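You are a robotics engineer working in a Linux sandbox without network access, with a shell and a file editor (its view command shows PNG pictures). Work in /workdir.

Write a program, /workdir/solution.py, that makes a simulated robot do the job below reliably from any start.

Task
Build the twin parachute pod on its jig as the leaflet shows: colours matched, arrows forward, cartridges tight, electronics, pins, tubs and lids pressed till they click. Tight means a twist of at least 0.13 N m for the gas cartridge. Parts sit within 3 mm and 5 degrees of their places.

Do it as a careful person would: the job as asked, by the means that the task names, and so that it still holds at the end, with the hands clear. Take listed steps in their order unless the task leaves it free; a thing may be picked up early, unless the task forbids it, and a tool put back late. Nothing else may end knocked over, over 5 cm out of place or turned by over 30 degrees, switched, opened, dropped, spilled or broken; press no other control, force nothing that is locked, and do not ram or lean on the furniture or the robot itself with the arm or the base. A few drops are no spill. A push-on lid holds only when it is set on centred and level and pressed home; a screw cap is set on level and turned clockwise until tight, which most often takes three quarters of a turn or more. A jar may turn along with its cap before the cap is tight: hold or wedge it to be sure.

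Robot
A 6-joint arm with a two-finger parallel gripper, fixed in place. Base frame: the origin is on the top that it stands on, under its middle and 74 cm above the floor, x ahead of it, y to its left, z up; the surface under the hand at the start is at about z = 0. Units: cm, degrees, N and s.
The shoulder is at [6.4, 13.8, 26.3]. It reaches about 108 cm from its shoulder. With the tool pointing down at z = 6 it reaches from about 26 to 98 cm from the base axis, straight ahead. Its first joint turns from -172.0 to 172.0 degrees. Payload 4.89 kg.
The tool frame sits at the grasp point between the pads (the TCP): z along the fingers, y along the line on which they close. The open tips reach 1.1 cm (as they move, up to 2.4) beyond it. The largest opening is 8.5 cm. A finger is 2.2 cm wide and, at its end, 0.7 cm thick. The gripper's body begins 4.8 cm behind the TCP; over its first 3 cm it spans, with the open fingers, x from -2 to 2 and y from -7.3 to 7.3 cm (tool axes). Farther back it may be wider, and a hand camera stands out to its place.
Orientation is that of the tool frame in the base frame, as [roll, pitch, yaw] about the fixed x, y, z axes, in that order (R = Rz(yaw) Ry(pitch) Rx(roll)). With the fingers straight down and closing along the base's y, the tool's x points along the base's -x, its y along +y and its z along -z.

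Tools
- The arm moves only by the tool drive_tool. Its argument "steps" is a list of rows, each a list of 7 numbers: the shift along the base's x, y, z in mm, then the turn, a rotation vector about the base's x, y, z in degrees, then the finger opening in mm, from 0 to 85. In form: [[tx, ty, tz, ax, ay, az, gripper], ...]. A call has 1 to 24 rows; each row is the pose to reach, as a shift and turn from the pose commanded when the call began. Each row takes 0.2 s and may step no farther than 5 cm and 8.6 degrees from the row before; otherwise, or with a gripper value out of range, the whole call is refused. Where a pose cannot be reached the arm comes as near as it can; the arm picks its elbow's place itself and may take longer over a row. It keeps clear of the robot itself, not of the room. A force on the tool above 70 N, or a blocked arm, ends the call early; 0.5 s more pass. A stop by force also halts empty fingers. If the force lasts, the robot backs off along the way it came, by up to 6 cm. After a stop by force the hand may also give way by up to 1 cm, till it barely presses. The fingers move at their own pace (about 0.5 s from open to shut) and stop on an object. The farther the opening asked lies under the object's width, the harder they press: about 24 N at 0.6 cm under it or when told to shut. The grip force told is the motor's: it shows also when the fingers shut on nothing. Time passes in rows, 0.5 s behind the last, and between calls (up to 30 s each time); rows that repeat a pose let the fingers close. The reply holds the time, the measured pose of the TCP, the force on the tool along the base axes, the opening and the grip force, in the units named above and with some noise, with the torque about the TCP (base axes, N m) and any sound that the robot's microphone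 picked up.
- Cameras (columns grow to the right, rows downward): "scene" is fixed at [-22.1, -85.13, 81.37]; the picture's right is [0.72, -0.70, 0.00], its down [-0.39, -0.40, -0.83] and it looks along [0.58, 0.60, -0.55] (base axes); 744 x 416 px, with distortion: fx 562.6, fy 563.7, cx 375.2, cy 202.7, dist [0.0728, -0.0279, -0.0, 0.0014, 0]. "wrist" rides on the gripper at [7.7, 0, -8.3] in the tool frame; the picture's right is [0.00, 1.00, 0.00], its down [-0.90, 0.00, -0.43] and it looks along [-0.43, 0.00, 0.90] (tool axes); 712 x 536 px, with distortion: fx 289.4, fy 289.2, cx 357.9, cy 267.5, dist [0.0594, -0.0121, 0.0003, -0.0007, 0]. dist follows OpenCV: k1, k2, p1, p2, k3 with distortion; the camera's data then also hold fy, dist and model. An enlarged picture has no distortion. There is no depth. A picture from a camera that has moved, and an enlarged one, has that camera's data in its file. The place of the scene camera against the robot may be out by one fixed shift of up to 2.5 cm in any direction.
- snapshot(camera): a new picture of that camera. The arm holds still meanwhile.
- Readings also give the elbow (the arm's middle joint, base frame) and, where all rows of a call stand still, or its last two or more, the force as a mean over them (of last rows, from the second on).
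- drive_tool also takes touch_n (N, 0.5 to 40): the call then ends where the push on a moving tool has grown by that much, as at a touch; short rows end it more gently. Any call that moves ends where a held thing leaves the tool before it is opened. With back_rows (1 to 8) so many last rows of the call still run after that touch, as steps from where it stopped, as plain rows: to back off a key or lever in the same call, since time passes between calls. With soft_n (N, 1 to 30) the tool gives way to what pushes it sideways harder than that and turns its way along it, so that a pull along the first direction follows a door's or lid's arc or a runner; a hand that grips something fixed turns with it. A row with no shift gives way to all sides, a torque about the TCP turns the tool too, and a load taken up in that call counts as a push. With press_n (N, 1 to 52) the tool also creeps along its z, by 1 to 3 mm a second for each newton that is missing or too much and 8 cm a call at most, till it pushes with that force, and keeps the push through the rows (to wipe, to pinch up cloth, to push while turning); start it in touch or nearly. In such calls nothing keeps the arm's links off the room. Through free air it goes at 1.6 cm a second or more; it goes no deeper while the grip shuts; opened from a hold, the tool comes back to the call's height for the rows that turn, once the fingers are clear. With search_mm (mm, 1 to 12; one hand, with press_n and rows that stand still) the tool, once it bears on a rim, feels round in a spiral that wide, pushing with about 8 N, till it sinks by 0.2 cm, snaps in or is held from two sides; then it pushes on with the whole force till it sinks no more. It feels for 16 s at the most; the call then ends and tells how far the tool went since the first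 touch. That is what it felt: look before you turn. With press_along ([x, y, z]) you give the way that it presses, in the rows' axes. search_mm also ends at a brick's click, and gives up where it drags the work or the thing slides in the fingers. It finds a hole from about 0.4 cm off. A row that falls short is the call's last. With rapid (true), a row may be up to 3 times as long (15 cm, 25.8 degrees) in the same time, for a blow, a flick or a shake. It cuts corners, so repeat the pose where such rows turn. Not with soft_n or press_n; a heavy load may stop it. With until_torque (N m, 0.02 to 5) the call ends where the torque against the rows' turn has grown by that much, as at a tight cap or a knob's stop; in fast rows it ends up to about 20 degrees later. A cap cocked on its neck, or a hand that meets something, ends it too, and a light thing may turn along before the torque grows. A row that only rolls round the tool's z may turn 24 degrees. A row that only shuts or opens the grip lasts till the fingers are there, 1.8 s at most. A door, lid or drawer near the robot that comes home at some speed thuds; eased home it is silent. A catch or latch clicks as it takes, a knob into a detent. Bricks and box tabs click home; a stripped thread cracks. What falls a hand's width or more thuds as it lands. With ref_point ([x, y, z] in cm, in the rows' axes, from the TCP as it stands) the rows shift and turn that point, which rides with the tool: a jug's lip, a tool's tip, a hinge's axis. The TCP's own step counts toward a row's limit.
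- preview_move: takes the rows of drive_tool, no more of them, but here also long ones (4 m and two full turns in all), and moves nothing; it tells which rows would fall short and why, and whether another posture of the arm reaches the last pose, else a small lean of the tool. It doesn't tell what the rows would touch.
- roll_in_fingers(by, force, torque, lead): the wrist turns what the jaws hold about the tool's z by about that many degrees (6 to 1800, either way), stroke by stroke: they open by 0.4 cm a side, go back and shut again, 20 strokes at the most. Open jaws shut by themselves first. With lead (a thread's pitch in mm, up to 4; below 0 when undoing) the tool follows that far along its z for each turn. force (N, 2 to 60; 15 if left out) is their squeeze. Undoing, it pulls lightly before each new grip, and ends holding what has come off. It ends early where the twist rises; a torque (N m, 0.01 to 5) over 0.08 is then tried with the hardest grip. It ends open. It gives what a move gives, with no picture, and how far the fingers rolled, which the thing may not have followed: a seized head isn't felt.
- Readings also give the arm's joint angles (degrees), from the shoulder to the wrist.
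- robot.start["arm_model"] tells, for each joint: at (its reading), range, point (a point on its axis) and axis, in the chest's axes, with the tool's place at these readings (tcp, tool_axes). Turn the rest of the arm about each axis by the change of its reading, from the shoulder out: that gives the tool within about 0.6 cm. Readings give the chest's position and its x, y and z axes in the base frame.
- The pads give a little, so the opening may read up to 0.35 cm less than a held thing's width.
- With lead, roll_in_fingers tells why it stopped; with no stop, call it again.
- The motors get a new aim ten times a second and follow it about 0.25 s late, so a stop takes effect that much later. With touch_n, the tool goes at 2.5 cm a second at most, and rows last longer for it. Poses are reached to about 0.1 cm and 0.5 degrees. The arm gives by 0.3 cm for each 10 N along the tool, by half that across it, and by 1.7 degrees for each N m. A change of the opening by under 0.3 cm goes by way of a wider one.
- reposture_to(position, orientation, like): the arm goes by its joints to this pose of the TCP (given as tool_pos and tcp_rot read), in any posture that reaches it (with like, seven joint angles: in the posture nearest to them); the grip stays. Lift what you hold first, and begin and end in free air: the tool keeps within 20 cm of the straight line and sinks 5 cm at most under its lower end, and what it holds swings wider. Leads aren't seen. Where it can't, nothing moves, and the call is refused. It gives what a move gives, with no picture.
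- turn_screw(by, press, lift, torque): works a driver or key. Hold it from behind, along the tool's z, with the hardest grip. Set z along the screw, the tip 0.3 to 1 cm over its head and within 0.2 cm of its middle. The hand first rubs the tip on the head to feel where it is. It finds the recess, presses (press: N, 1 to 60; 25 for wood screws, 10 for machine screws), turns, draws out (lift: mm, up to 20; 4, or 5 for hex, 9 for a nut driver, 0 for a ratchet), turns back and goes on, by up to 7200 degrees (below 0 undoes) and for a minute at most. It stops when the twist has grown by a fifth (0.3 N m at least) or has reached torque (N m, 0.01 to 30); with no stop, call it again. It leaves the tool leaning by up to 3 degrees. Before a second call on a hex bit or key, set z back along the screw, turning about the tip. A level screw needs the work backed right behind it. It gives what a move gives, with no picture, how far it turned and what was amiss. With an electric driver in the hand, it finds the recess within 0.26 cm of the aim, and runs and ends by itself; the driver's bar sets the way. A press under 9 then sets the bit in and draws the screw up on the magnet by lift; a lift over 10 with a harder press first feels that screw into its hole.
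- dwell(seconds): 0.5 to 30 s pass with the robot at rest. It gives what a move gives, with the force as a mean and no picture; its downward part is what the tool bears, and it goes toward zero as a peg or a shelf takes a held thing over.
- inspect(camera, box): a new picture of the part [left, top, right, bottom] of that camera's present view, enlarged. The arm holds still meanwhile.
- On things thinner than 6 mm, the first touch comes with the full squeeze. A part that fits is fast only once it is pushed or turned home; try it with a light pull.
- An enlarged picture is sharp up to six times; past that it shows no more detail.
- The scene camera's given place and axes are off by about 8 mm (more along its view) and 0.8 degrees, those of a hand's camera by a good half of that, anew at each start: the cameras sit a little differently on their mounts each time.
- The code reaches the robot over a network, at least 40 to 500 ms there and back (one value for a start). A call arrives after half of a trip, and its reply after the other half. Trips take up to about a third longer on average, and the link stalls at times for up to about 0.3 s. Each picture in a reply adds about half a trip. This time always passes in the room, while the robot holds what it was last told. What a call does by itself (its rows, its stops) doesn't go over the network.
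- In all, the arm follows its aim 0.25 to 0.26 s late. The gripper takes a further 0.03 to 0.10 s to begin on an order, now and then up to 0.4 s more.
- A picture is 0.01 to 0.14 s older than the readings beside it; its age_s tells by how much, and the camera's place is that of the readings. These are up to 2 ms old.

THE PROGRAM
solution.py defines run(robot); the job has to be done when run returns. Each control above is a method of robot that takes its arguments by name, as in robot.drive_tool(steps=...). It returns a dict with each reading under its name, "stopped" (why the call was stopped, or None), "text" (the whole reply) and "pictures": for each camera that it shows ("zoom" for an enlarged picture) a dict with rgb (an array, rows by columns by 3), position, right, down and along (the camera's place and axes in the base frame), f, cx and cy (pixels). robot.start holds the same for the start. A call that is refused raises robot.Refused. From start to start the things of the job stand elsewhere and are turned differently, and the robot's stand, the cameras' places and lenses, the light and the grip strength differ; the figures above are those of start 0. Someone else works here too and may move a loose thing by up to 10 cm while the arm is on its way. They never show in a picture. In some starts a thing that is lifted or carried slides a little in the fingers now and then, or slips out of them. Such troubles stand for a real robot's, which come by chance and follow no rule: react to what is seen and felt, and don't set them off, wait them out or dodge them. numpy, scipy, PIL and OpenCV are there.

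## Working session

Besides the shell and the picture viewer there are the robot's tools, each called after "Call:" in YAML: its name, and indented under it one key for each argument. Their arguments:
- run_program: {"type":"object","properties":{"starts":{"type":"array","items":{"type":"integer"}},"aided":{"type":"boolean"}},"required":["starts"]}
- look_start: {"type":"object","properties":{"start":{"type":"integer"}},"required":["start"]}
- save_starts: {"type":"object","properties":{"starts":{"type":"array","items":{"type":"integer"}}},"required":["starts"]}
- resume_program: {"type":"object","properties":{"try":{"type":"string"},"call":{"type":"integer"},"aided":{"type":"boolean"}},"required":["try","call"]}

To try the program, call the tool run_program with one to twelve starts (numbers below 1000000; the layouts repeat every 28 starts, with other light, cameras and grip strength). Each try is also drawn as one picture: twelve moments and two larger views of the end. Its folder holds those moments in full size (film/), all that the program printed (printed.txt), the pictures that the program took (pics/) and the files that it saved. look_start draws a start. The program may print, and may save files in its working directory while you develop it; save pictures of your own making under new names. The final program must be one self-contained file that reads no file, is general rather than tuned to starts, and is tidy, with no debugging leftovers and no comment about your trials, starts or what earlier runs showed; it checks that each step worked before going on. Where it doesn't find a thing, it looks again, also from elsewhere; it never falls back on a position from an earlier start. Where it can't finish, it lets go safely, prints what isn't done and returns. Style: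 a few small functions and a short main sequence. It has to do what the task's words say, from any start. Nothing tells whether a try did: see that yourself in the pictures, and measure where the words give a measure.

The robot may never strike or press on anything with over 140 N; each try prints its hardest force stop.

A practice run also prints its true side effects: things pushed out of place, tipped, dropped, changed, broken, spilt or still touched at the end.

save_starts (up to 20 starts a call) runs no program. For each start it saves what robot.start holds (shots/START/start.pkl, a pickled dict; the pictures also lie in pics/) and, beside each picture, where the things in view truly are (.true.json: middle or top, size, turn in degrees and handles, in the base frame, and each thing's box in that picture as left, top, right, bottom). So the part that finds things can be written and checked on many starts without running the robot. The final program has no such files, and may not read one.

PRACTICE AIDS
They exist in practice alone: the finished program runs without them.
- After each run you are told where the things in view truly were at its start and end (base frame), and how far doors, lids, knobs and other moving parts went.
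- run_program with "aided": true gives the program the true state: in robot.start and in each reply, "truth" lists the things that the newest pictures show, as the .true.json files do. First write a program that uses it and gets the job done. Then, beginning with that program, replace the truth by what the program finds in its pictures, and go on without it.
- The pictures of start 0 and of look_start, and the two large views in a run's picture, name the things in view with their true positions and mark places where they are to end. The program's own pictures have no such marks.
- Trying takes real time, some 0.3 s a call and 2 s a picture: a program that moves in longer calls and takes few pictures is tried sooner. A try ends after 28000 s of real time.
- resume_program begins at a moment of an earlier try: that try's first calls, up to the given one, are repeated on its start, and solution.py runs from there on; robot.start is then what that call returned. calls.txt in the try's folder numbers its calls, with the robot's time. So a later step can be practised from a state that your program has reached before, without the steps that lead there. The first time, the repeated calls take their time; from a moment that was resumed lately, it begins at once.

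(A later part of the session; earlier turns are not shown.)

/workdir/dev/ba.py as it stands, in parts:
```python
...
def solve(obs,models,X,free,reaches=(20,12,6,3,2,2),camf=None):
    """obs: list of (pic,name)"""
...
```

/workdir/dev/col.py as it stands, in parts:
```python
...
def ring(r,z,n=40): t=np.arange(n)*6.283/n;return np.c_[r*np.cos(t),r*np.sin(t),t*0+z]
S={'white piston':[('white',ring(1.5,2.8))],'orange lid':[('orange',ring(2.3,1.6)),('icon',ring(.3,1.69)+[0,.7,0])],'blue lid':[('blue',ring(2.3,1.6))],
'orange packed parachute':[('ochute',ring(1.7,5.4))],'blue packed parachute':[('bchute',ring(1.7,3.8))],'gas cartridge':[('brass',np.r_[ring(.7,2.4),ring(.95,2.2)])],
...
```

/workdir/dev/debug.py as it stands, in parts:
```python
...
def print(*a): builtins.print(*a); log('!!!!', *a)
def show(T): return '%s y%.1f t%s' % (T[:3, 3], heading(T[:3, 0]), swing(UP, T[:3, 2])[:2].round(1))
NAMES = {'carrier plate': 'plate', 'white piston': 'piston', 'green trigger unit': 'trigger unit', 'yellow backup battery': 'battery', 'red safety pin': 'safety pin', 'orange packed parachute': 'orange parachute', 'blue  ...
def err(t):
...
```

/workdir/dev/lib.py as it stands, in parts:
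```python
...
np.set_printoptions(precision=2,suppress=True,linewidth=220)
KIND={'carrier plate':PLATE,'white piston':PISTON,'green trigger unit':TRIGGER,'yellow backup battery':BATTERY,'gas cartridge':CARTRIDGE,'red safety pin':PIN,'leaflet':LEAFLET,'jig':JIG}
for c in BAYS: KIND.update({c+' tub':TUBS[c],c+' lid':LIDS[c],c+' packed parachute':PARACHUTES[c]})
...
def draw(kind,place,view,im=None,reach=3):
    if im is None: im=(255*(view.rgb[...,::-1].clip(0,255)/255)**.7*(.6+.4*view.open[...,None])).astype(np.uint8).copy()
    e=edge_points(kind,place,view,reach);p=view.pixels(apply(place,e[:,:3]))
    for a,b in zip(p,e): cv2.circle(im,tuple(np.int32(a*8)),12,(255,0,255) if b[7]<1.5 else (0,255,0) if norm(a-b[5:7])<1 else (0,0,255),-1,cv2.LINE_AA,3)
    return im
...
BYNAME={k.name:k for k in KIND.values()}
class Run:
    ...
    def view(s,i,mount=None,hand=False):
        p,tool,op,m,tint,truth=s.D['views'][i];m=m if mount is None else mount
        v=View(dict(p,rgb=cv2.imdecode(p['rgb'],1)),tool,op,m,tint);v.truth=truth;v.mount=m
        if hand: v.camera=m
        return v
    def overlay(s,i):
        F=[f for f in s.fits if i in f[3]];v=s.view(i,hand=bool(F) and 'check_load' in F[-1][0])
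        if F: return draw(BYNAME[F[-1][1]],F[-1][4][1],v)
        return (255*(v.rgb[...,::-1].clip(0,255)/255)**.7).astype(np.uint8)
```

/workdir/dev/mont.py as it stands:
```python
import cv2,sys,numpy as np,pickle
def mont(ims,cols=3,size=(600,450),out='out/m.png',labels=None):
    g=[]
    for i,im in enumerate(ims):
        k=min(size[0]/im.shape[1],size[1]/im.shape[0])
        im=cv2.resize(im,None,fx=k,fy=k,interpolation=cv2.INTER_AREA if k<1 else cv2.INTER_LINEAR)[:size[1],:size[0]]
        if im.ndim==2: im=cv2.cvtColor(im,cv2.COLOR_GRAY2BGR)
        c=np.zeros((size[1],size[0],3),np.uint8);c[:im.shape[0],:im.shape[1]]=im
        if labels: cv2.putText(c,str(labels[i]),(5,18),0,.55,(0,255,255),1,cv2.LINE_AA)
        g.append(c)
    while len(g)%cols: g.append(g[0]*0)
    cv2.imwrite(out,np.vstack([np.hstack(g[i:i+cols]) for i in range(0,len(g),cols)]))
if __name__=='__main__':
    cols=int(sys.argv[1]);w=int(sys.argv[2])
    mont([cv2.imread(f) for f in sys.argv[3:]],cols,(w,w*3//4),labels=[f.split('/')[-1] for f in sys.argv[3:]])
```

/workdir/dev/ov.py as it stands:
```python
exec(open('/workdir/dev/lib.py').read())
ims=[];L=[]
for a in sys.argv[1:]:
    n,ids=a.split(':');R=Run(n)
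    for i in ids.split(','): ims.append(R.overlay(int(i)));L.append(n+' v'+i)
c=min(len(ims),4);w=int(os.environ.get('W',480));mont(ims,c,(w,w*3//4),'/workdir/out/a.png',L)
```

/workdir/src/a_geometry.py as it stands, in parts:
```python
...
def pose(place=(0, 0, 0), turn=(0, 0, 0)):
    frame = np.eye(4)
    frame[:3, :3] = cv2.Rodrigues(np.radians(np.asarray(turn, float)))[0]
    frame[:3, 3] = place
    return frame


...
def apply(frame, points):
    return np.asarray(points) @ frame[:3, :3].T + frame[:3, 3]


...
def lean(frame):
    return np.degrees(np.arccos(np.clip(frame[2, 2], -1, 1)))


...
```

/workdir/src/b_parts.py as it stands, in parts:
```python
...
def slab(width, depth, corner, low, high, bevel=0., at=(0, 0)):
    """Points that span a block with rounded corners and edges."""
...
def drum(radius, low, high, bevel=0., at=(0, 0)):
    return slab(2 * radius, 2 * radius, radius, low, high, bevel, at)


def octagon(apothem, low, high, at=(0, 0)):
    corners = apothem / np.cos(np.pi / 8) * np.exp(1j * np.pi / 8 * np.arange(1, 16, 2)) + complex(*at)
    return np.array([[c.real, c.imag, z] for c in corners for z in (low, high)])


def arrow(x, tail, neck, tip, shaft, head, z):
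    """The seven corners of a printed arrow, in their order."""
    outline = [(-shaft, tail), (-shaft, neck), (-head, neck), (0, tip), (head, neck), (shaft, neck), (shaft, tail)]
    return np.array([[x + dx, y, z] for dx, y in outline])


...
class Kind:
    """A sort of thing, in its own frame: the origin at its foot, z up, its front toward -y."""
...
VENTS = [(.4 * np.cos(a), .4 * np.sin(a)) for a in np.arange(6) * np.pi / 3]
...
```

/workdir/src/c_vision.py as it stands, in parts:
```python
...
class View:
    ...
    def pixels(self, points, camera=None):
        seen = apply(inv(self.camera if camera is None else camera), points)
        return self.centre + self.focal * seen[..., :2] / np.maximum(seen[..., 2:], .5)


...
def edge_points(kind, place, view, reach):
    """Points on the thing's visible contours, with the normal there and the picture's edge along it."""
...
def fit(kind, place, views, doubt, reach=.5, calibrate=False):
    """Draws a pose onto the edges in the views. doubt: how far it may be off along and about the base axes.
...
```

```bash
cd /workdir && sed -i 's#runs/$1\*/#runs/$1/#' lg && ./lg 018_start1 39 50 '>|load|MOV'; ./lg 018_start1 200 222 'MOV|recog|refine'; ./lg 018_start5 266 280 'MOV|recog|refine| > ';  python3 dev/ov.py 018_start10:72,73,74 018_start8:40 016_start2:82,87,88,91,100 018_start3:$(grep "fit orange lid" runs/018_start3/log.txt | sed 's/.*\[v\([0-9]*\)\].*/\1/' | uniq | head -1) 018_start5:$(grep "fit orange lid" runs/018_start5/log.txt | sed 's/.*\[v\([0-9]*\)\].*/\1/' | uniq | head -2 | paste -sd,); ./lg 018_start5 0 999 'orange lid' | tail -12; python3 - <<'E'
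exec(open('/workdir/dev/lib.py').read())
R=Run('018_start10')
for i in (72,73,74):
    v=R.D['views'][i];o=v[5]['orange tub'][0];print(apply(inv(v[1]),o['centre']),o['tilt'])
E
```

```text
 41 102 load <safety pin .00 [72.91 -17.94 2.82] y.1 t[0. 0.] ERR [-.09 -.04 .22] yaw -71.0 tilt 1> w 1.55
 43 107 load <safety pin .00 [54. -37.82 2.8] y-104.9 t[-.1 0.] ERR [0. .09 .2] yaw -176.0 tilt 1> w 1.55
 46 113 > drive {'touch_n': 2} [54.06, -37.86, 4.87] F [-.6, -.2, .4] w 1.55 row 9: touch ro
 47 114 > drive {'press_n': 2, 'soft_n': 1} [54.07, -37.86, 4.87] F [-.1, .6, 3.8] w 1.55 
 48 116 > drive {'press_n': 1} [54.02, -37.77, 4.88] F [-.2, .5, .8] w 1.55 
 50 120 choose_grasp <plate .53 [43.96 -18.68 1.45] y-30.2 t[3.9 -4.3] ERR [-.1 -.03 -0.] yaw -30.0 tilt 7> -> <grasp w4.7 tilt 0 final True> cpu .1
 212 474 MOVED gas cartridge [[58.2, -10.2, 7.7], [74.9, -7.9, 1.2]] -> [58.3, -10.2, 4.5] 0
 214 478 recognise [v57] -> <gas cartridge .60 [74.89 -7.91 .04] y33.9 t[0. -0.] ERR [-.01 -.01 .04] yaw -86.0 tilt 0> cpu .0
 217 482 MOVED gas cartridge [[58.3, -10.2, 4.5], [74.9, -7.9, 1.2]] -> [72.3, -3.6, 1.2] 0
 217 482 refine <gas cartridge .00 [74.89 -7.91 .04] y33.9 t[0. -0.] ERR [2.59 -4.31 .04] yaw -83.0 tilt 0> [v58] -> .00 cpu .0
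 219 485 recognise [v59] -> <gas cartridge .00 [74.89 -7.91 .04] y.0 t[0. 0.] ERR [2.59 -4.31 .04] yaw -83.0 tilt 0> cpu .0
 266 744 > drive {'touch_n': 3} [34.0, -51.51, 9.16] F [-.5, .5, -3.0] w 5.82 heard: snap ; row 16: touch r
 271 751 MOVED blue tub [[33.9, -51.5, 12.7]] -> [34.0, -51.5, 6.5] 0
 273 758 recognise [v76] -> <orange parachute .65 [5.9 -75.98 -.34] y3.0 t[-0. -0.] ERR [0. -.18 -.34] yaw -125.0 tilt 0> cpu .0
 276 763 MOVED orange parachute [[5.9, -75.8, 2.7]] -> [9.3, -66.5, 2.7] 0
 276 763 refine <orange parachute .00 [5.9 -75.98 -.34] y3.4 t[-0. -0.] ERR [-3.4 -9.48 -.34] yaw -127.0 tilt 0> [v77] -> .00 cpu .0
 278 768 recognise [v78] -> <orange parachute .00 [5.9 -75.98 0.] y.0 t[0. 0.] ERR [-3.4 -9.48 0.] yaw -127.0 tilt 0> cpu .0
 331 917 refine <orange lid .00 [34.86 -77.95 -.02] y101.8 t[0. 0.] ERR [.06 .05 .03] yaw 103.0 tilt 0> [v90] -> .72 cpu .0
 331 917 refine <orange lid .71 [34.85 -77.96 -.01] y99.4 t[0. -0.] ERR [.05 .04 .03] yaw 103.0 tilt 0> [v89 v90] -> .77 cpu .0
 331 917 pick <orange lid .71 [34.85 -77.96 -.01] y99.4 t[0. -0.] ERR [.05 .04 .03] yaw 103.0 tilt 0> <grasp w6.0 tilt 0 final True>
 338 928 fit orange lid [v91] .79 moved [.07 .02 -.1] [.05 .93 -.14]
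 338 928 fit orange lid [v91] .73 moved [.01 .02 -.02] [0. -0. .45]
 338 928 load <orange lid .00 [34.86 -77.94 1.98] y99.2 t[-0. -.4] ERR [.06 .06 .02] yaw 103.0 tilt 0> w 5.95
 341 937 fit orange lid [v92] .74 moved [.03 -.01 .15] [.17 .14 -.14]
 341 937 fit orange lid [v92] .72 moved [.02 -0. .16] [0. -0. -.16]
 341 937 load <orange lid .00 [33.97 -38.53 14.46] y-89.9 t[.2 -.2] ERR [-.03 -.03 .1] yaw -84.0 tilt 1> w 5.84
 349 958 verify <orange lid .00 [33.99 -38.55 11.7] y-90.0 t[0. 0.] ERR [-.01 -.05 -2.66] yaw -84.0 tilt 1>
 351 960 MOVED orange lid [[34.0, -38.5, 15.2]] -> [34.0, -38.5, 12.5] 0
 351 960 fit orange lid [v93] .78 moved [-.05 .08 -.03] [-0. -.01 3.3]
[0.32 0.02 3.57] 0
[-1.6   0.05  6.07] 29
[-1.63 -0.    6.06] 29
```

View /workdir/out/a.png

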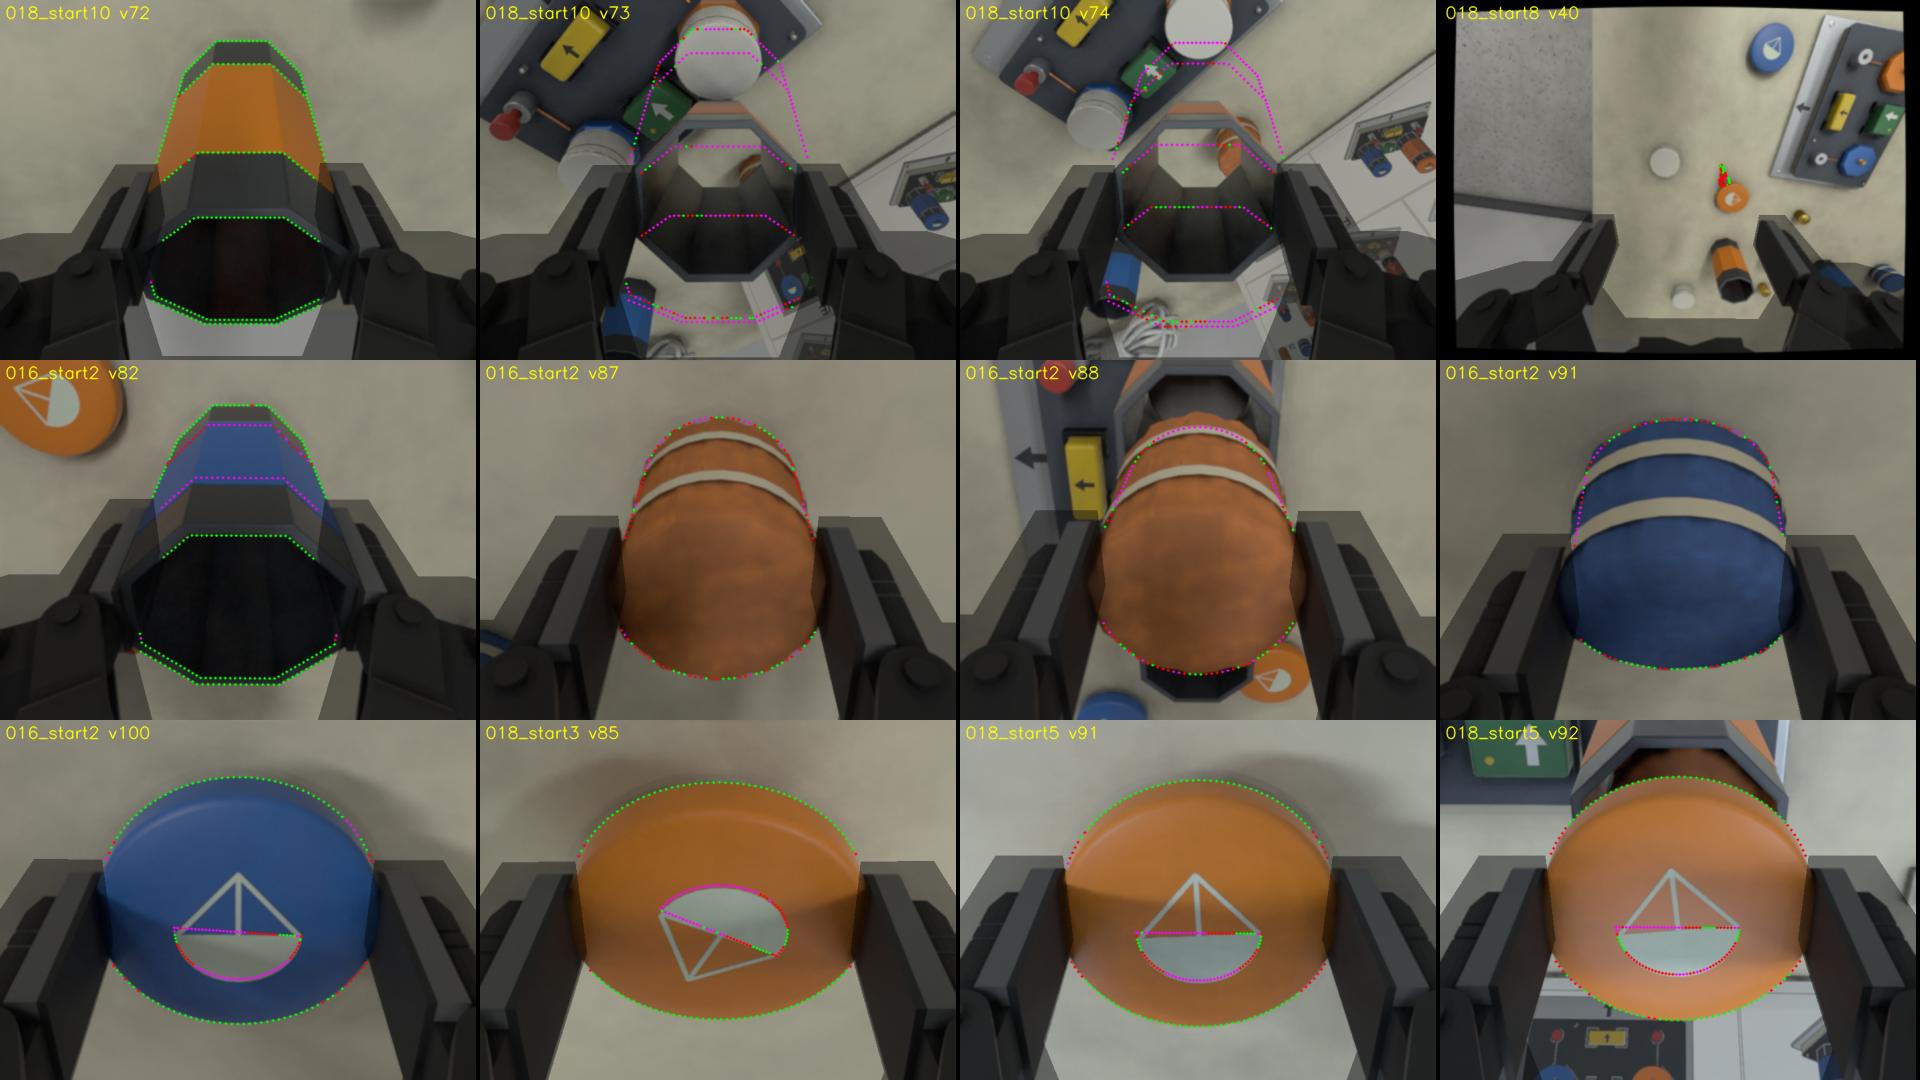

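```bash
cd /workdir && cat > dev/tune.py <<'E'
exec(open('/workdir/dev/lib.py').read())
def canopy(r,y,z): return np.array([[r*np.cos(a),y+r*np.sin(a),z] for a in np.linspace(0,np.pi,25)])
def chute(c,h): return lambda r,r2,b,lo,hi,z1,z2:[(c,drum(r,lo,z1+1,b)),(c,drum(r2,z1,z2)),(c,np.r_[drum(r2,z2,z2),drum(r,z2,hi,b)])]
def tubm(c,h): return lambda a,a2,z1,z2,ai:[('dark',octagon(a,0,z1)),(c,octagon(a2,z1,z2)),('dark',octagon(a,z2,h)),(None,octagon(ai,h,h))]
def lidm(c): return lambda r,lo,hi,b,cr,cy,cz:[(c,drum(2.5,0,lo)),(c,drum(r,lo,hi,b)),('white',canopy(cr,cy,cz))]
M={'battery':(lambda w,d,h,b,t,n,p,s,hd,z:[('yellow',slab(w,d,b,0,h,b)),('dark',arrow(0,t,n,p,s,hd,z))],[5,1.8,1.7,.25,.6,0,-.6,.156,.43,1.72]),
'trigger unit':(lambda w,d,h,b,x,t,n,p,s,hd,z:[('green',slab(w,d,b,0,h,b)),('white',arrow(x,t,n,p,s,hd,z))],[4,3,1.9,.2,-.65,.9,0,-.9,.235,.65,1.92]),
'safety pin':(lambda r0,r1,r2,z1,z2,h,b:[(None,drum(r0,0,z1,.1)),('red',drum(r1,z1,z2,.05)),('red',drum(r2,z2,h,b))],[.2,.4,.8,1.4,2.45,3.6,.15]),
'gas cartridge':(lambda r,r2,z1,h,b,vz:[('yellow',np.r_[drum(r,0,z1,b),drum(r2,z1,h,.1)])]+[('dark',drum(.116,vz,vz,at=at)) for at in VENTS],[1.1,.8,2.1,2.4,.1,2.41]),
'piston':(lambda r,h,b:[('pale',drum(r,0,h,b))],[2.47,2.8,.15]),
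'orange tub':(tubm('orange',10),[2.9,2.92,2.45,7.97,2.6]),'blue tub':(tubm('blue',8.4),[2.9,2.92,2.1,6.7,2.6]),
'orange lid':(lidm('orange'),[3,.6,1.62,.2,1.31,.12,1.65]),'blue lid':(lidm('blue'),[3,.6,1.62,.2,1.31,.12,1.65]),
'orange parachute':(chute('orange',5.4),[2.3,2.33,.4,0,5.3,1.8,3.9]),'blue parachute':(chute('blue',3.8),[2.3,2.33,.4,0,3.7,1.35,2.85])}
runs=[Run(n) for n in sys.argv[1].split(',')]
def dist(k,P,v,E,idx):
    out=np.zeros(len(E))
    for j,(c,pts) in enumerate(k.pieces):
        px=v.pixels(apply(P,pts)).astype(np.float32);h=px if len(pts)==7 else cv2.convexHull(px)
        for i in np.where(idx==j)[0]: out[i]=cv2.pointPolygonTest(h,tuple(E[i]),True)
    return out
ims=[]
for name in sys.argv[2:] or M:
    mk,x=M[name];x=np.array(x,float);x0=x.copy();K0=BYNAME[name];K=lambda x:Kind(name,K0.colours,mk(*x));G=[]
    for R in runs:
        mount=R.D['views'][-1][3];last=None
        for st,n,P0,ids,(s,P,_) in R.fits:
            if n!=name: continue
            if st[-1]=='refine' and len(ids)==2 and 'detect' not in st and lean(P)<2 and abs(P[2,3])<.45:
                P=P.copy();P[2,3]=0;G.append([P,[R.view(i,mount) for i in ids],[.3,.3,.003,.01,.01,5]]);last=ids[-1]
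            elif st[-1]=='check_load' and last==ids[0]-1:
                G.append([P0,[R.view(ids[0],mount,True)],[.3,.05,.02,.1,.1,5]]);last=None
    for it,reach in enumerate((.3,.2,.12,.08,.08)):
        k=K(x);Ks=[K(x+.01*e) for e in np.eye(len(x))];H=np.eye(len(x))/.1**2;g=H@(x-x0);S=[]
        for grp in G:
            s,grp[0],_=fit(k,grp[0],grp[1],grp[2],reach);S.append(s);P=grp[0];r=[];J=[]
            for v in grp[1]:
                sc=v.focal[0]/norm(v.camera[:3,3]-apply(P,k.middle));e=edge_points(k,P,v,reach*sc);E=e[e[:,7]>1.5][:,5:7]
                idx=np.argmin([abs(dist(k,P,v,E,np.full(len(E),j)))-.03*sc*j*(it<9) for j in range(len(k.pieces))],0)
                d=dist(k,P,v,E,idx);c=apply(P,k.middle);r.append(d/sc)
                J.append(np.array([(dist(q,P,v,E,idx)-d)/.01 for q in Ks]+[(dist(k,pose(c+u[:3],u[3:]*20)@pose(-c)@P,v,E,idx)-d)/.01 for u in np.eye(6)*.01]).T/sc)
            r=np.concatenate(r);J=np.vstack(J);w=1/((reach/5)**2+r*r)/10;A=(J.T*w)@J;b=(J.T*w)@r;n=len(x)
            A[n:,n:]+=np.diag(1/(np.array(grp[2])/[1,1,1,20,20,20])**2);Q=A[:n,n:]@inv(A[n:,n:]);H+=A[:n,:n]-Q@A[n:,:n];g+=b[:n]-Q@b[n:]
        x=x-np.linalg.solve(H,g)
    print(name,len(G),dict(zip(mk.__code__.co_varnames,x.round(3).tolist())),'support %.2f min %.2f'%(np.mean(S),min(S)),flush=True)
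    ims.append(draw(K(x),G[-1][0],G[-1][1][0]))
mont(ims,4,(480,360),'/workdir/out/a.png')
E
time python3 dev/tune.py 018_start0,018_start1,018_start3,018_start5
```

```text
battery 8 {'w': 5.006, 'd': 1.812, 'h': 1.737, 'b': 0.34, 't': 0.596, 'n': -0.005, 'p': -0.606, 's': 0.157, 'hd': 0.435, 'z': 1.746} support 0.99 min 0.99
trigger unit 8 {'w': 3.976, 'd': 2.967, 'h': 1.922, 'b': 0.186, 'x': -0.6, 't': 0.909, 'n': 0.006, 'p': -0.906, 's': 0.238, 'hd': 0.66, 'z': 1.929} support 0.99 min 0.98
safety pin 10 {'r0': 0.195, 'r1': 0.397, 'r2': 0.791, 'z1': 1.343, 'z2': 2.417, 'h': 3.539, 'b': 0.069} support 0.98 min 0.96
gas cartridge 16 {'r': 1.095, 'r2': 0.8, 'z1': 2.199, 'h': 2.4, 'b': 0.095, 'vz': 2.416} support 0.99 min 0.91
piston 16 {'r': 2.477, 'h': 2.736, 'b': 0.046} support 0.97 min 0.90
orange tub 8 {'a': 2.897, 'a2': 2.925, 'z1': 2.462, 'z2': 7.958, 'ai': 2.598} support 0.98 min 0.94
blue tub 8 {'a': 2.894, 'a2': 2.922, 'z1': 2.065, 'z2': 6.67, 'ai': 2.598} support 0.98 min 0.95
orange lid 8 {'r': 2.987, 'lo': 0.524, 'hi': 1.619, 'b': 0.202, 'cr': 1.301, 'cy': 0.096, 'cz': 1.757} support 0.98 min 0.97
blue lid 8 {'r': 2.979, 'lo': 0.502, 'hi': 1.582, 'b': 0.148, 'cr': 1.307, 'cy': 0.096, 'cz': 1.735} support 0.94 min 0.65
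orange parachute 8 {'r': 2.323, 'r2': 2.389, 'b': 0.383, 'lo': 0.074, 'hi': 5.414, 'z1': 1.834, 'z2': 4.015} support 0.75 min 0.67
blue parachute 8 {'r': 2.329, 'r2': 2.406, 'b': 0.345, 'lo': 0.034, 'hi': 3.723, 'z1': 1.341, 'z2': 2.877} support 0.71 min 0.44
real	0m27.224s
user	0m26.884s
sys	0m0.523s
```

View /workdir/out/a.png

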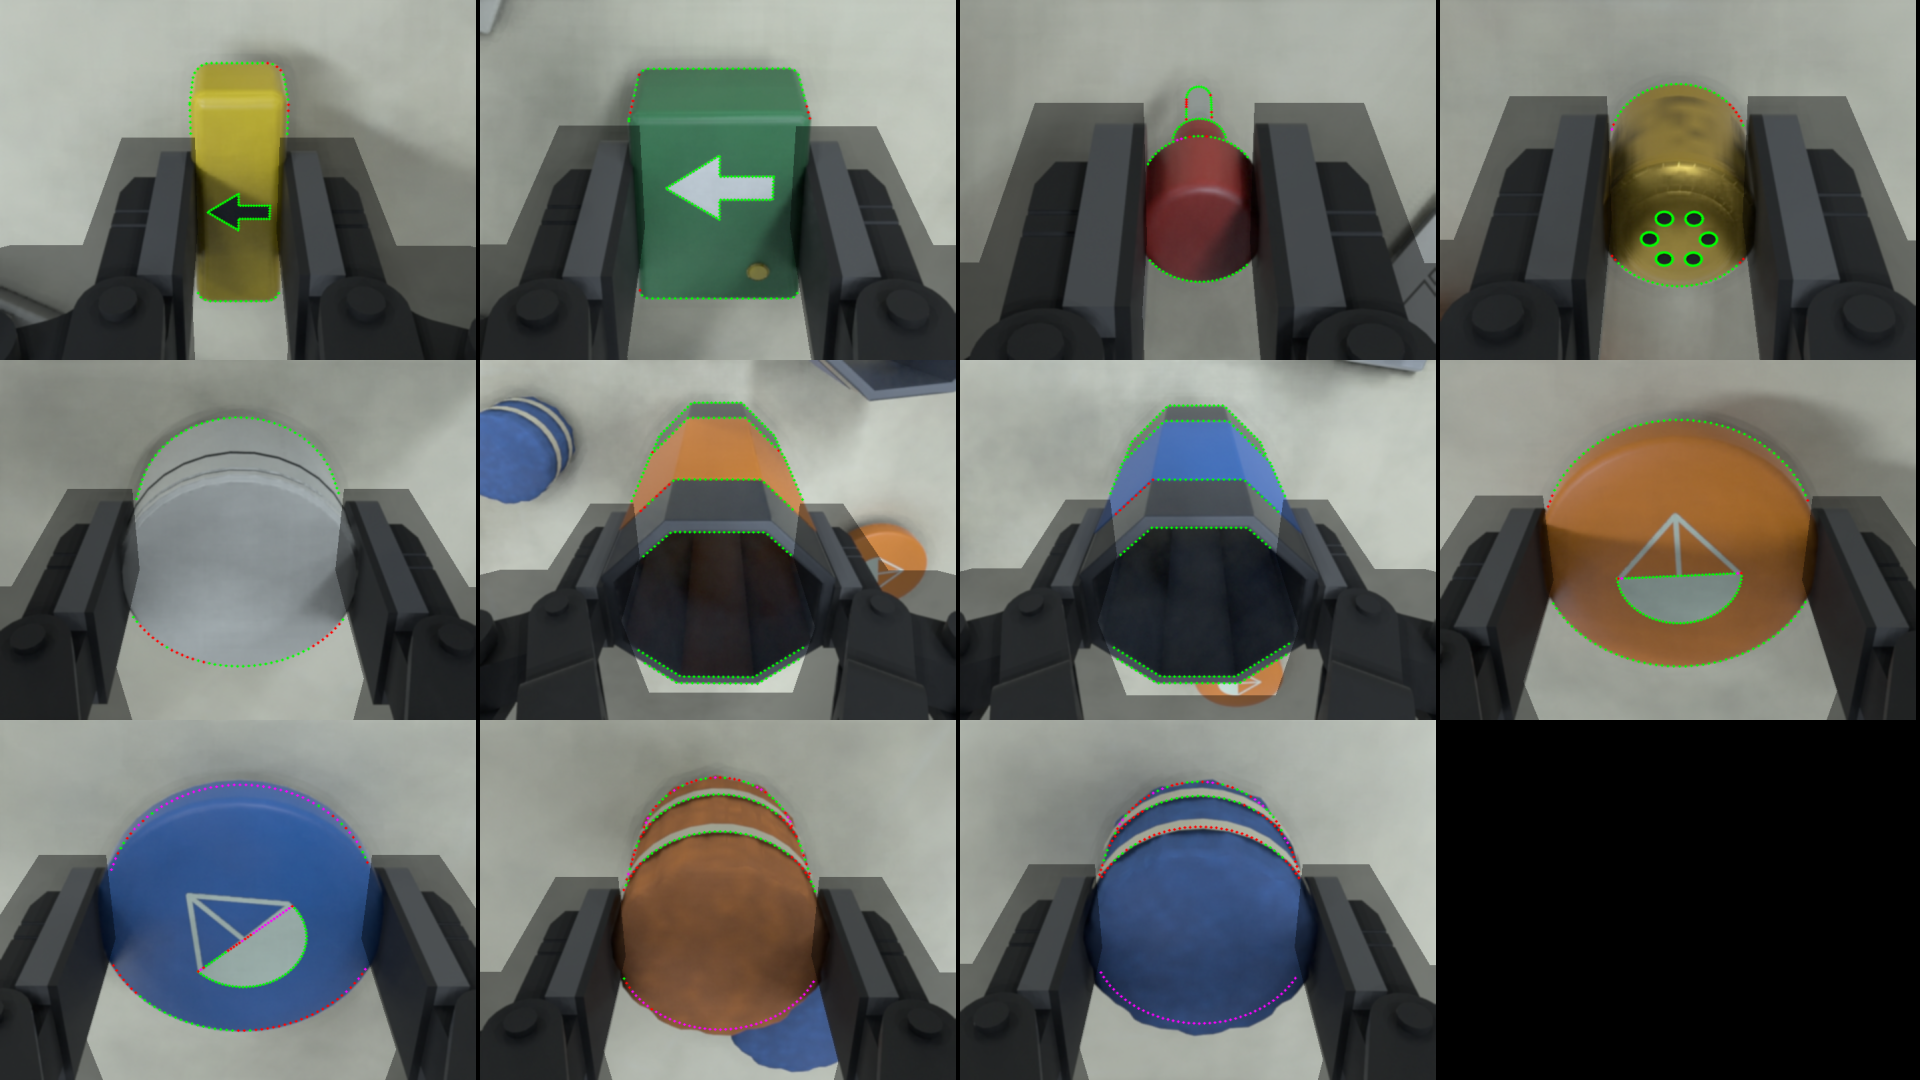

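```bash
cd /workdir && wc -l src/*.py && cat mk.sh && cat src/a_geometry.py src/b_parts.py
```

```text
   68 src/a_geometry.py
  143 src/b_parts.py
  215 src/c_vision.py
   51 src/d_finding.py
  104 src/e_reach.py
   89 src/f_arm.py
  123 src/g_bench.py
   77 src/h_grasp.py
  220 src/i_task.py
 1090 total
#!/bin/sh
cd /workdir; cat src/[a-z]_*.py > solution.py
[ "$1" = clean ] || cat dev/debug.py >> solution.py
python3 -m py_compile solution.py && rm -rf __pycache__; wc -l solution.py
"""Builds the twin parachute pod on its jig. Lengths are cm, angles degrees, poses 4 x 4 matrices."""
import re
from dataclasses import dataclass
from itertools import product

import cv2
import numpy as np
from numpy.linalg import inv, norm
from scipy.spatial.transform import Rotation


# ---------------------------------------------------------------- geometry

UP = np.array([0., 0., 1.])
RANDOM = np.random.default_rng(0)


def pose(place=(0, 0, 0), turn=(0, 0, 0)):
    frame = np.eye(4)
    frame[:3, :3] = cv2.Rodrigues(np.radians(np.asarray(turn, float)))[0]
    frame[:3, 3] = place
    return frame


def shift(x=0., y=0., z=0.):
    return pose((x, y, z))


def spin(x=0., y=0., z=0.):
    return pose(turn=(x, y, z))


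def apply(frame, points):
    return np.asarray(points) @ frame[:3, :3].T + frame[:3, 3]


def between(a, b):
    """The shift and the turn, in base axes, that lead from pose a to pose b."""
    return b[:3, 3] - a[:3, 3], Rotation.from_matrix(b[:3, :3] @ a[:3, :3].T).as_rotvec(degrees=True)


def heading(vector):
    return np.degrees(np.arctan2(vector[1], vector[0]))


def wrap(angle):
    return (angle + 180) % 360 - 180


def swing(a, b):
    """The smallest turn that takes direction a to direction b."""
    axis = np.cross(a, b)
    return axis / (norm(axis) + 1e-12) * np.degrees(np.arctan2(norm(axis), np.dot(a, b)))


def lean(frame):
    return np.degrees(np.arccos(np.clip(frame[2, 2], -1, 1)))


def apart(a, b):
    """The level distance between two poses."""
    return norm(a[:2, 3] - b[:2, 3])


def ramp(value, zero, one):
    return np.clip((value - zero) / (one - zero), 0, 1)


# ---------------------------------------------------------------- the things of the job

def slab(width, depth, corner, low, high, bevel=0., at=(0, 0)):
    """Points that span a block with rounded corners and edges."""
    angles = np.radians(np.add.outer([0, 90, 180, 270], np.linspace(0, 90, 13))).ravel()
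    middles = np.repeat([[1, 1], [-1, 1], [-1, -1], [1, -1]], 13, 0) * [width / 2 - corner, depth / 2 - corner] + at
    arc = np.linspace(0, np.pi / 2, 4 if bevel else 1)
    levels = {(corner - inset, z) for inset, rise in zip(bevel * (1 - np.cos(arc)), bevel * (1 - np.sin(arc)))
              for z in (low + rise, high - rise)}
    return np.vstack([np.c_[middles + radius * np.c_[np.cos(angles), np.sin(angles)], np.full(52, z)]
                      for radius, z in levels])


def drum(radius, low, high, bevel=0., at=(0, 0)):
    return slab(2 * radius, 2 * radius, radius, low, high, bevel, at)


def octagon(apothem, low, high, at=(0, 0)):
    corners = apothem / np.cos(np.pi / 8) * np.exp(1j * np.pi / 8 * np.arange(1, 16, 2)) + complex(*at)
    return np.array([[c.real, c.imag, z] for c in corners for z in (low, high)])


def arrow(x, tail, neck, tip, shaft, head, z):
    """The seven corners of a printed arrow, in their order."""
    outline = [(-shaft, tail), (-shaft, neck), (-head, neck), (0, tip), (head, neck), (shaft, neck), (shaft, tail)]
    return np.array([[x + dx, y, z] for dx, y in outline])


FACES = np.array([(spin(z=around) @ spin(y=-rise))[:3, 0]
                  for around, rise in product(np.arange(0, 360, 22.5), (0, 30, 60))] + [UP, -UP])


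@dataclass(eq=False)
class Kind:
    """A sort of thing, in its own frame: the origin at its foot, z up, its front toward -y."""
    name: str
    colours: tuple          # the colours along its outline
    pieces: list            # (colour, points) of its convex pieces; without a colour only their edges are used
    repeat: float = 360     # it looks the same after this turn; 0 if it is round
    sides: int = 24         # from how many sides it can be gripped
    tips: float = 0         # the height of the fingertips when it is gripped
    slant: float = 40       # how far the hand may lean while it seats it
    entry: float = 0        # how far over its seat it begins to engage
    slack: float = .3       # how far over its seat it may be when the hand has done its part
    clicks: bool = False

    def __post_init__(self):
        self.points = np.vstack([points for _, points in self.pieces])
        self.height = self.points[:, 2].max()
        self.radius = norm(self.points[:, :2], axis=1).max()
        self.middle = UP * self.height / 2
        self.size = norm(self.points - self.middle, axis=1).max()
        self.bounds = np.array([(points @ FACES.T).max(0) for _, points in self.pieces])


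@dataclass(eq=False)
class Thing:
    kind: Kind
    place: np.ndarray
    score: float = 0

    @property
    def middle(self):
        return apply(self.place, self.kind.middle)

    @property
    def points(self):
        return apply(self.place, self.kind.points)


PEGS = [(-10.2, 5.7), (10.2, 5.7), (4.5, -5.6)]
BAYS = {'orange': (-6.5, 2.5), 'blue': (6.5, 2.5)}
SOCKETS = [(-7, -4.2), (7, -4.2)]
VENTS = [(.4 * np.cos(a), .4 * np.sin(a)) for a in np.arange(6) * np.pi / 3]
CANOPY = np.array([[1.31 * np.cos(a), .085 + 1.31 * np.sin(a), 1.69] for a in np.linspace(0, np.pi, 25)])


def tub(colour, height):
    return Kind(colour + ' tub', (colour, 'dark'),
                [('dark', octagon(2.9, 0, 2.45)), (colour, octagon(2.92, 2.45, height - 2.03)),
                 ('dark', octagon(2.9, height - 2.03, height)), (None, octagon(2.6, height, height))],
                repeat=45, sides=8, tips=height - 3.5, slant=50, entry=3.8, clicks=True)


def parachute(colour, height):
    return Kind(colour + ' parachute', (colour,), [(colour, drum(2.35, 0, height, .2))],
                repeat=0, tips=height - 1.5, slant=50, entry=height + .8, slack=2.9)


def lid(colour):
    return Kind(colour + ' lid', (colour,),
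                [(colour, drum(2.5, 0, .6)), (colour, drum(3, .6, 1.62, .2)), ('white', CANOPY)],
                tips=.7, slant=30, entry=.6, clicks=True)


JIG = Kind('jig', ('white',),
           [('steel', slab(24, 17, .12, 0, .6, .1, (0, -1))), ('dark', arrow(0, -6.4, -8.03, -9.2, .31, .85, .62)),
            ('pale', slab(21.6, 12.6, .15, .6, 2, .1))] + [(None, drum(.2, 2, 2.75, .1, at)) for at in PEGS])
LEAFLET = Kind('leaflet', ('white',),
               [('white', np.array([[x, y, z] for x in (-21, 21) for y, z in ((-9.6, 0), (6.5, 26.5), (9.6, 0))]))])
PLATE = Kind('plate', ('dark', 'orange', 'blue'),
             [('dark', slab(22, 13, .6, .03, .03))] + [(None, drum(.23, .04, .04, at=at)) for at in PEGS]
             + [(c, np.r_[octagon(2.555, .03, .8, at), octagon(2.355, 1, 1, at)]) for c, at in BAYS.items()]
             + [(None, drum(.3, 1.83, 1.83, at=at)) for at in BAYS.values()]
             + [(None, drum(r, z, z, at=at)) for at in SOCKETS for r, z in ((.89, 1.62), (.34, 1.63))],
             sides=2, tips=.12, slant=20, entry=.75)
BATTERY = Kind('battery', ('yellow',),
               [('yellow', slab(5, 1.8, .25, 0, 1.7, .25)), ('dark', arrow(0, .6, 0, -.6, .156, .43, 1.72))],
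               sides=4, tips=.8, entry=.7, clicks=True)
TRIGGER = Kind('trigger unit', ('green',),
               [('green', slab(4, 3, .2, 0, 1.9, .2)), ('white', arrow(-.65, .9, 0, -.9, .235, .65, 1.92))],
               sides=4, tips=.8, entry=.7, clicks=True)
PIN = Kind('safety pin', ('red',),
           [(None, drum(.2, 0, 1.4, .1)), ('red', drum(.4, 1.4, 2.45, .05)), ('red', drum(.8, 2.45, 3.6, .15))],
           repeat=0, tips=2.2, slant=50, entry=1.4, clicks=True)
CARTRIDGE = Kind('gas cartridge', ('yellow',),
                 [('yellow', np.r_[drum(1.1, 0, 2.1, .1), drum(.8, 2.1, 2.4, .1)])]
                 + [('dark', drum(.116, 2.41, 2.41, at=at)) for at in VENTS],
                 repeat=60, tips=.7, slant=0, entry=.8, slack=.62)
PISTON = Kind('piston', ('white',), [('pale', drum(2.47, 0, 2.8, .15))], repeat=0, tips=1, entry=2.4)
TUBS = {'orange': tub('orange', 10), 'blue': tub('blue', 8.4)}
PARACHUTES = {'orange': parachute('orange', 5.4), 'blue': parachute('blue', 3.8)}
LIDS = {colour: lid(colour) for colour in BAYS}
CLIPS, CLIPS_WIDTH = shift(y=2.2) @ spin(z=90), 4.66

# What the arm has to keep clear of: the robot's stand, and the bench's furniture in the jig's frame.
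STAND = Kind('robot stand', (), [(None, slab(36, 40, 0, 0, 5, at=(-5, 0))), (None, drum(6.5, 0, 150, at=(-12, -13)))])
FURNITURE = [Kind(name, (), [(None, slab(width, depth, 0, 0, height, at=at)) for width, depth, height, at in blocks])
             for name, blocks in {'pegboard': [(140, 30, 150, (0, 56))], 'wall': [(30, 200, 200, (83, 0))],
                                  'mug': [(14, 10, 10, (-53, 33))], 'rope': [(30, 10, 5, (48, 35))],
                                  'pin holder': [(8.4, 2.6, 1.8, (-24.3, 12))],
                                  'plate stand': [(18, 9, .5, (-29, -5.5)), (1.8, 8, 1.8, (-35.6, -5.5)),
                                                  (1.8, 8, 1.8, (-22.6, -5.5))]}.items()]

# The leaflet's steps: each part with its seat in the plate's frame.
STEPS = ([(PLATE, (0, 0, 0)), (BATTERY, (0, -4, 0)), (TRIGGER, (0, 2.8, 0))]
         + [(PIN, (*at, .2)) for at in SOCKETS]
         + [(kind, (*at, 1)) for kind in (CARTRIDGE, PISTON) for at in BAYS.values()]
         + [(TUBS[colour], (*at, 0)) for colour, at in BAYS.items()]
         + [(PARACHUTES[colour], (*at, 3.8)) for colour, at in BAYS.items()]
         + [(LIDS[colour], (*at, TUBS[colour].height - .6)) for colour, at in BAYS.items()])
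```

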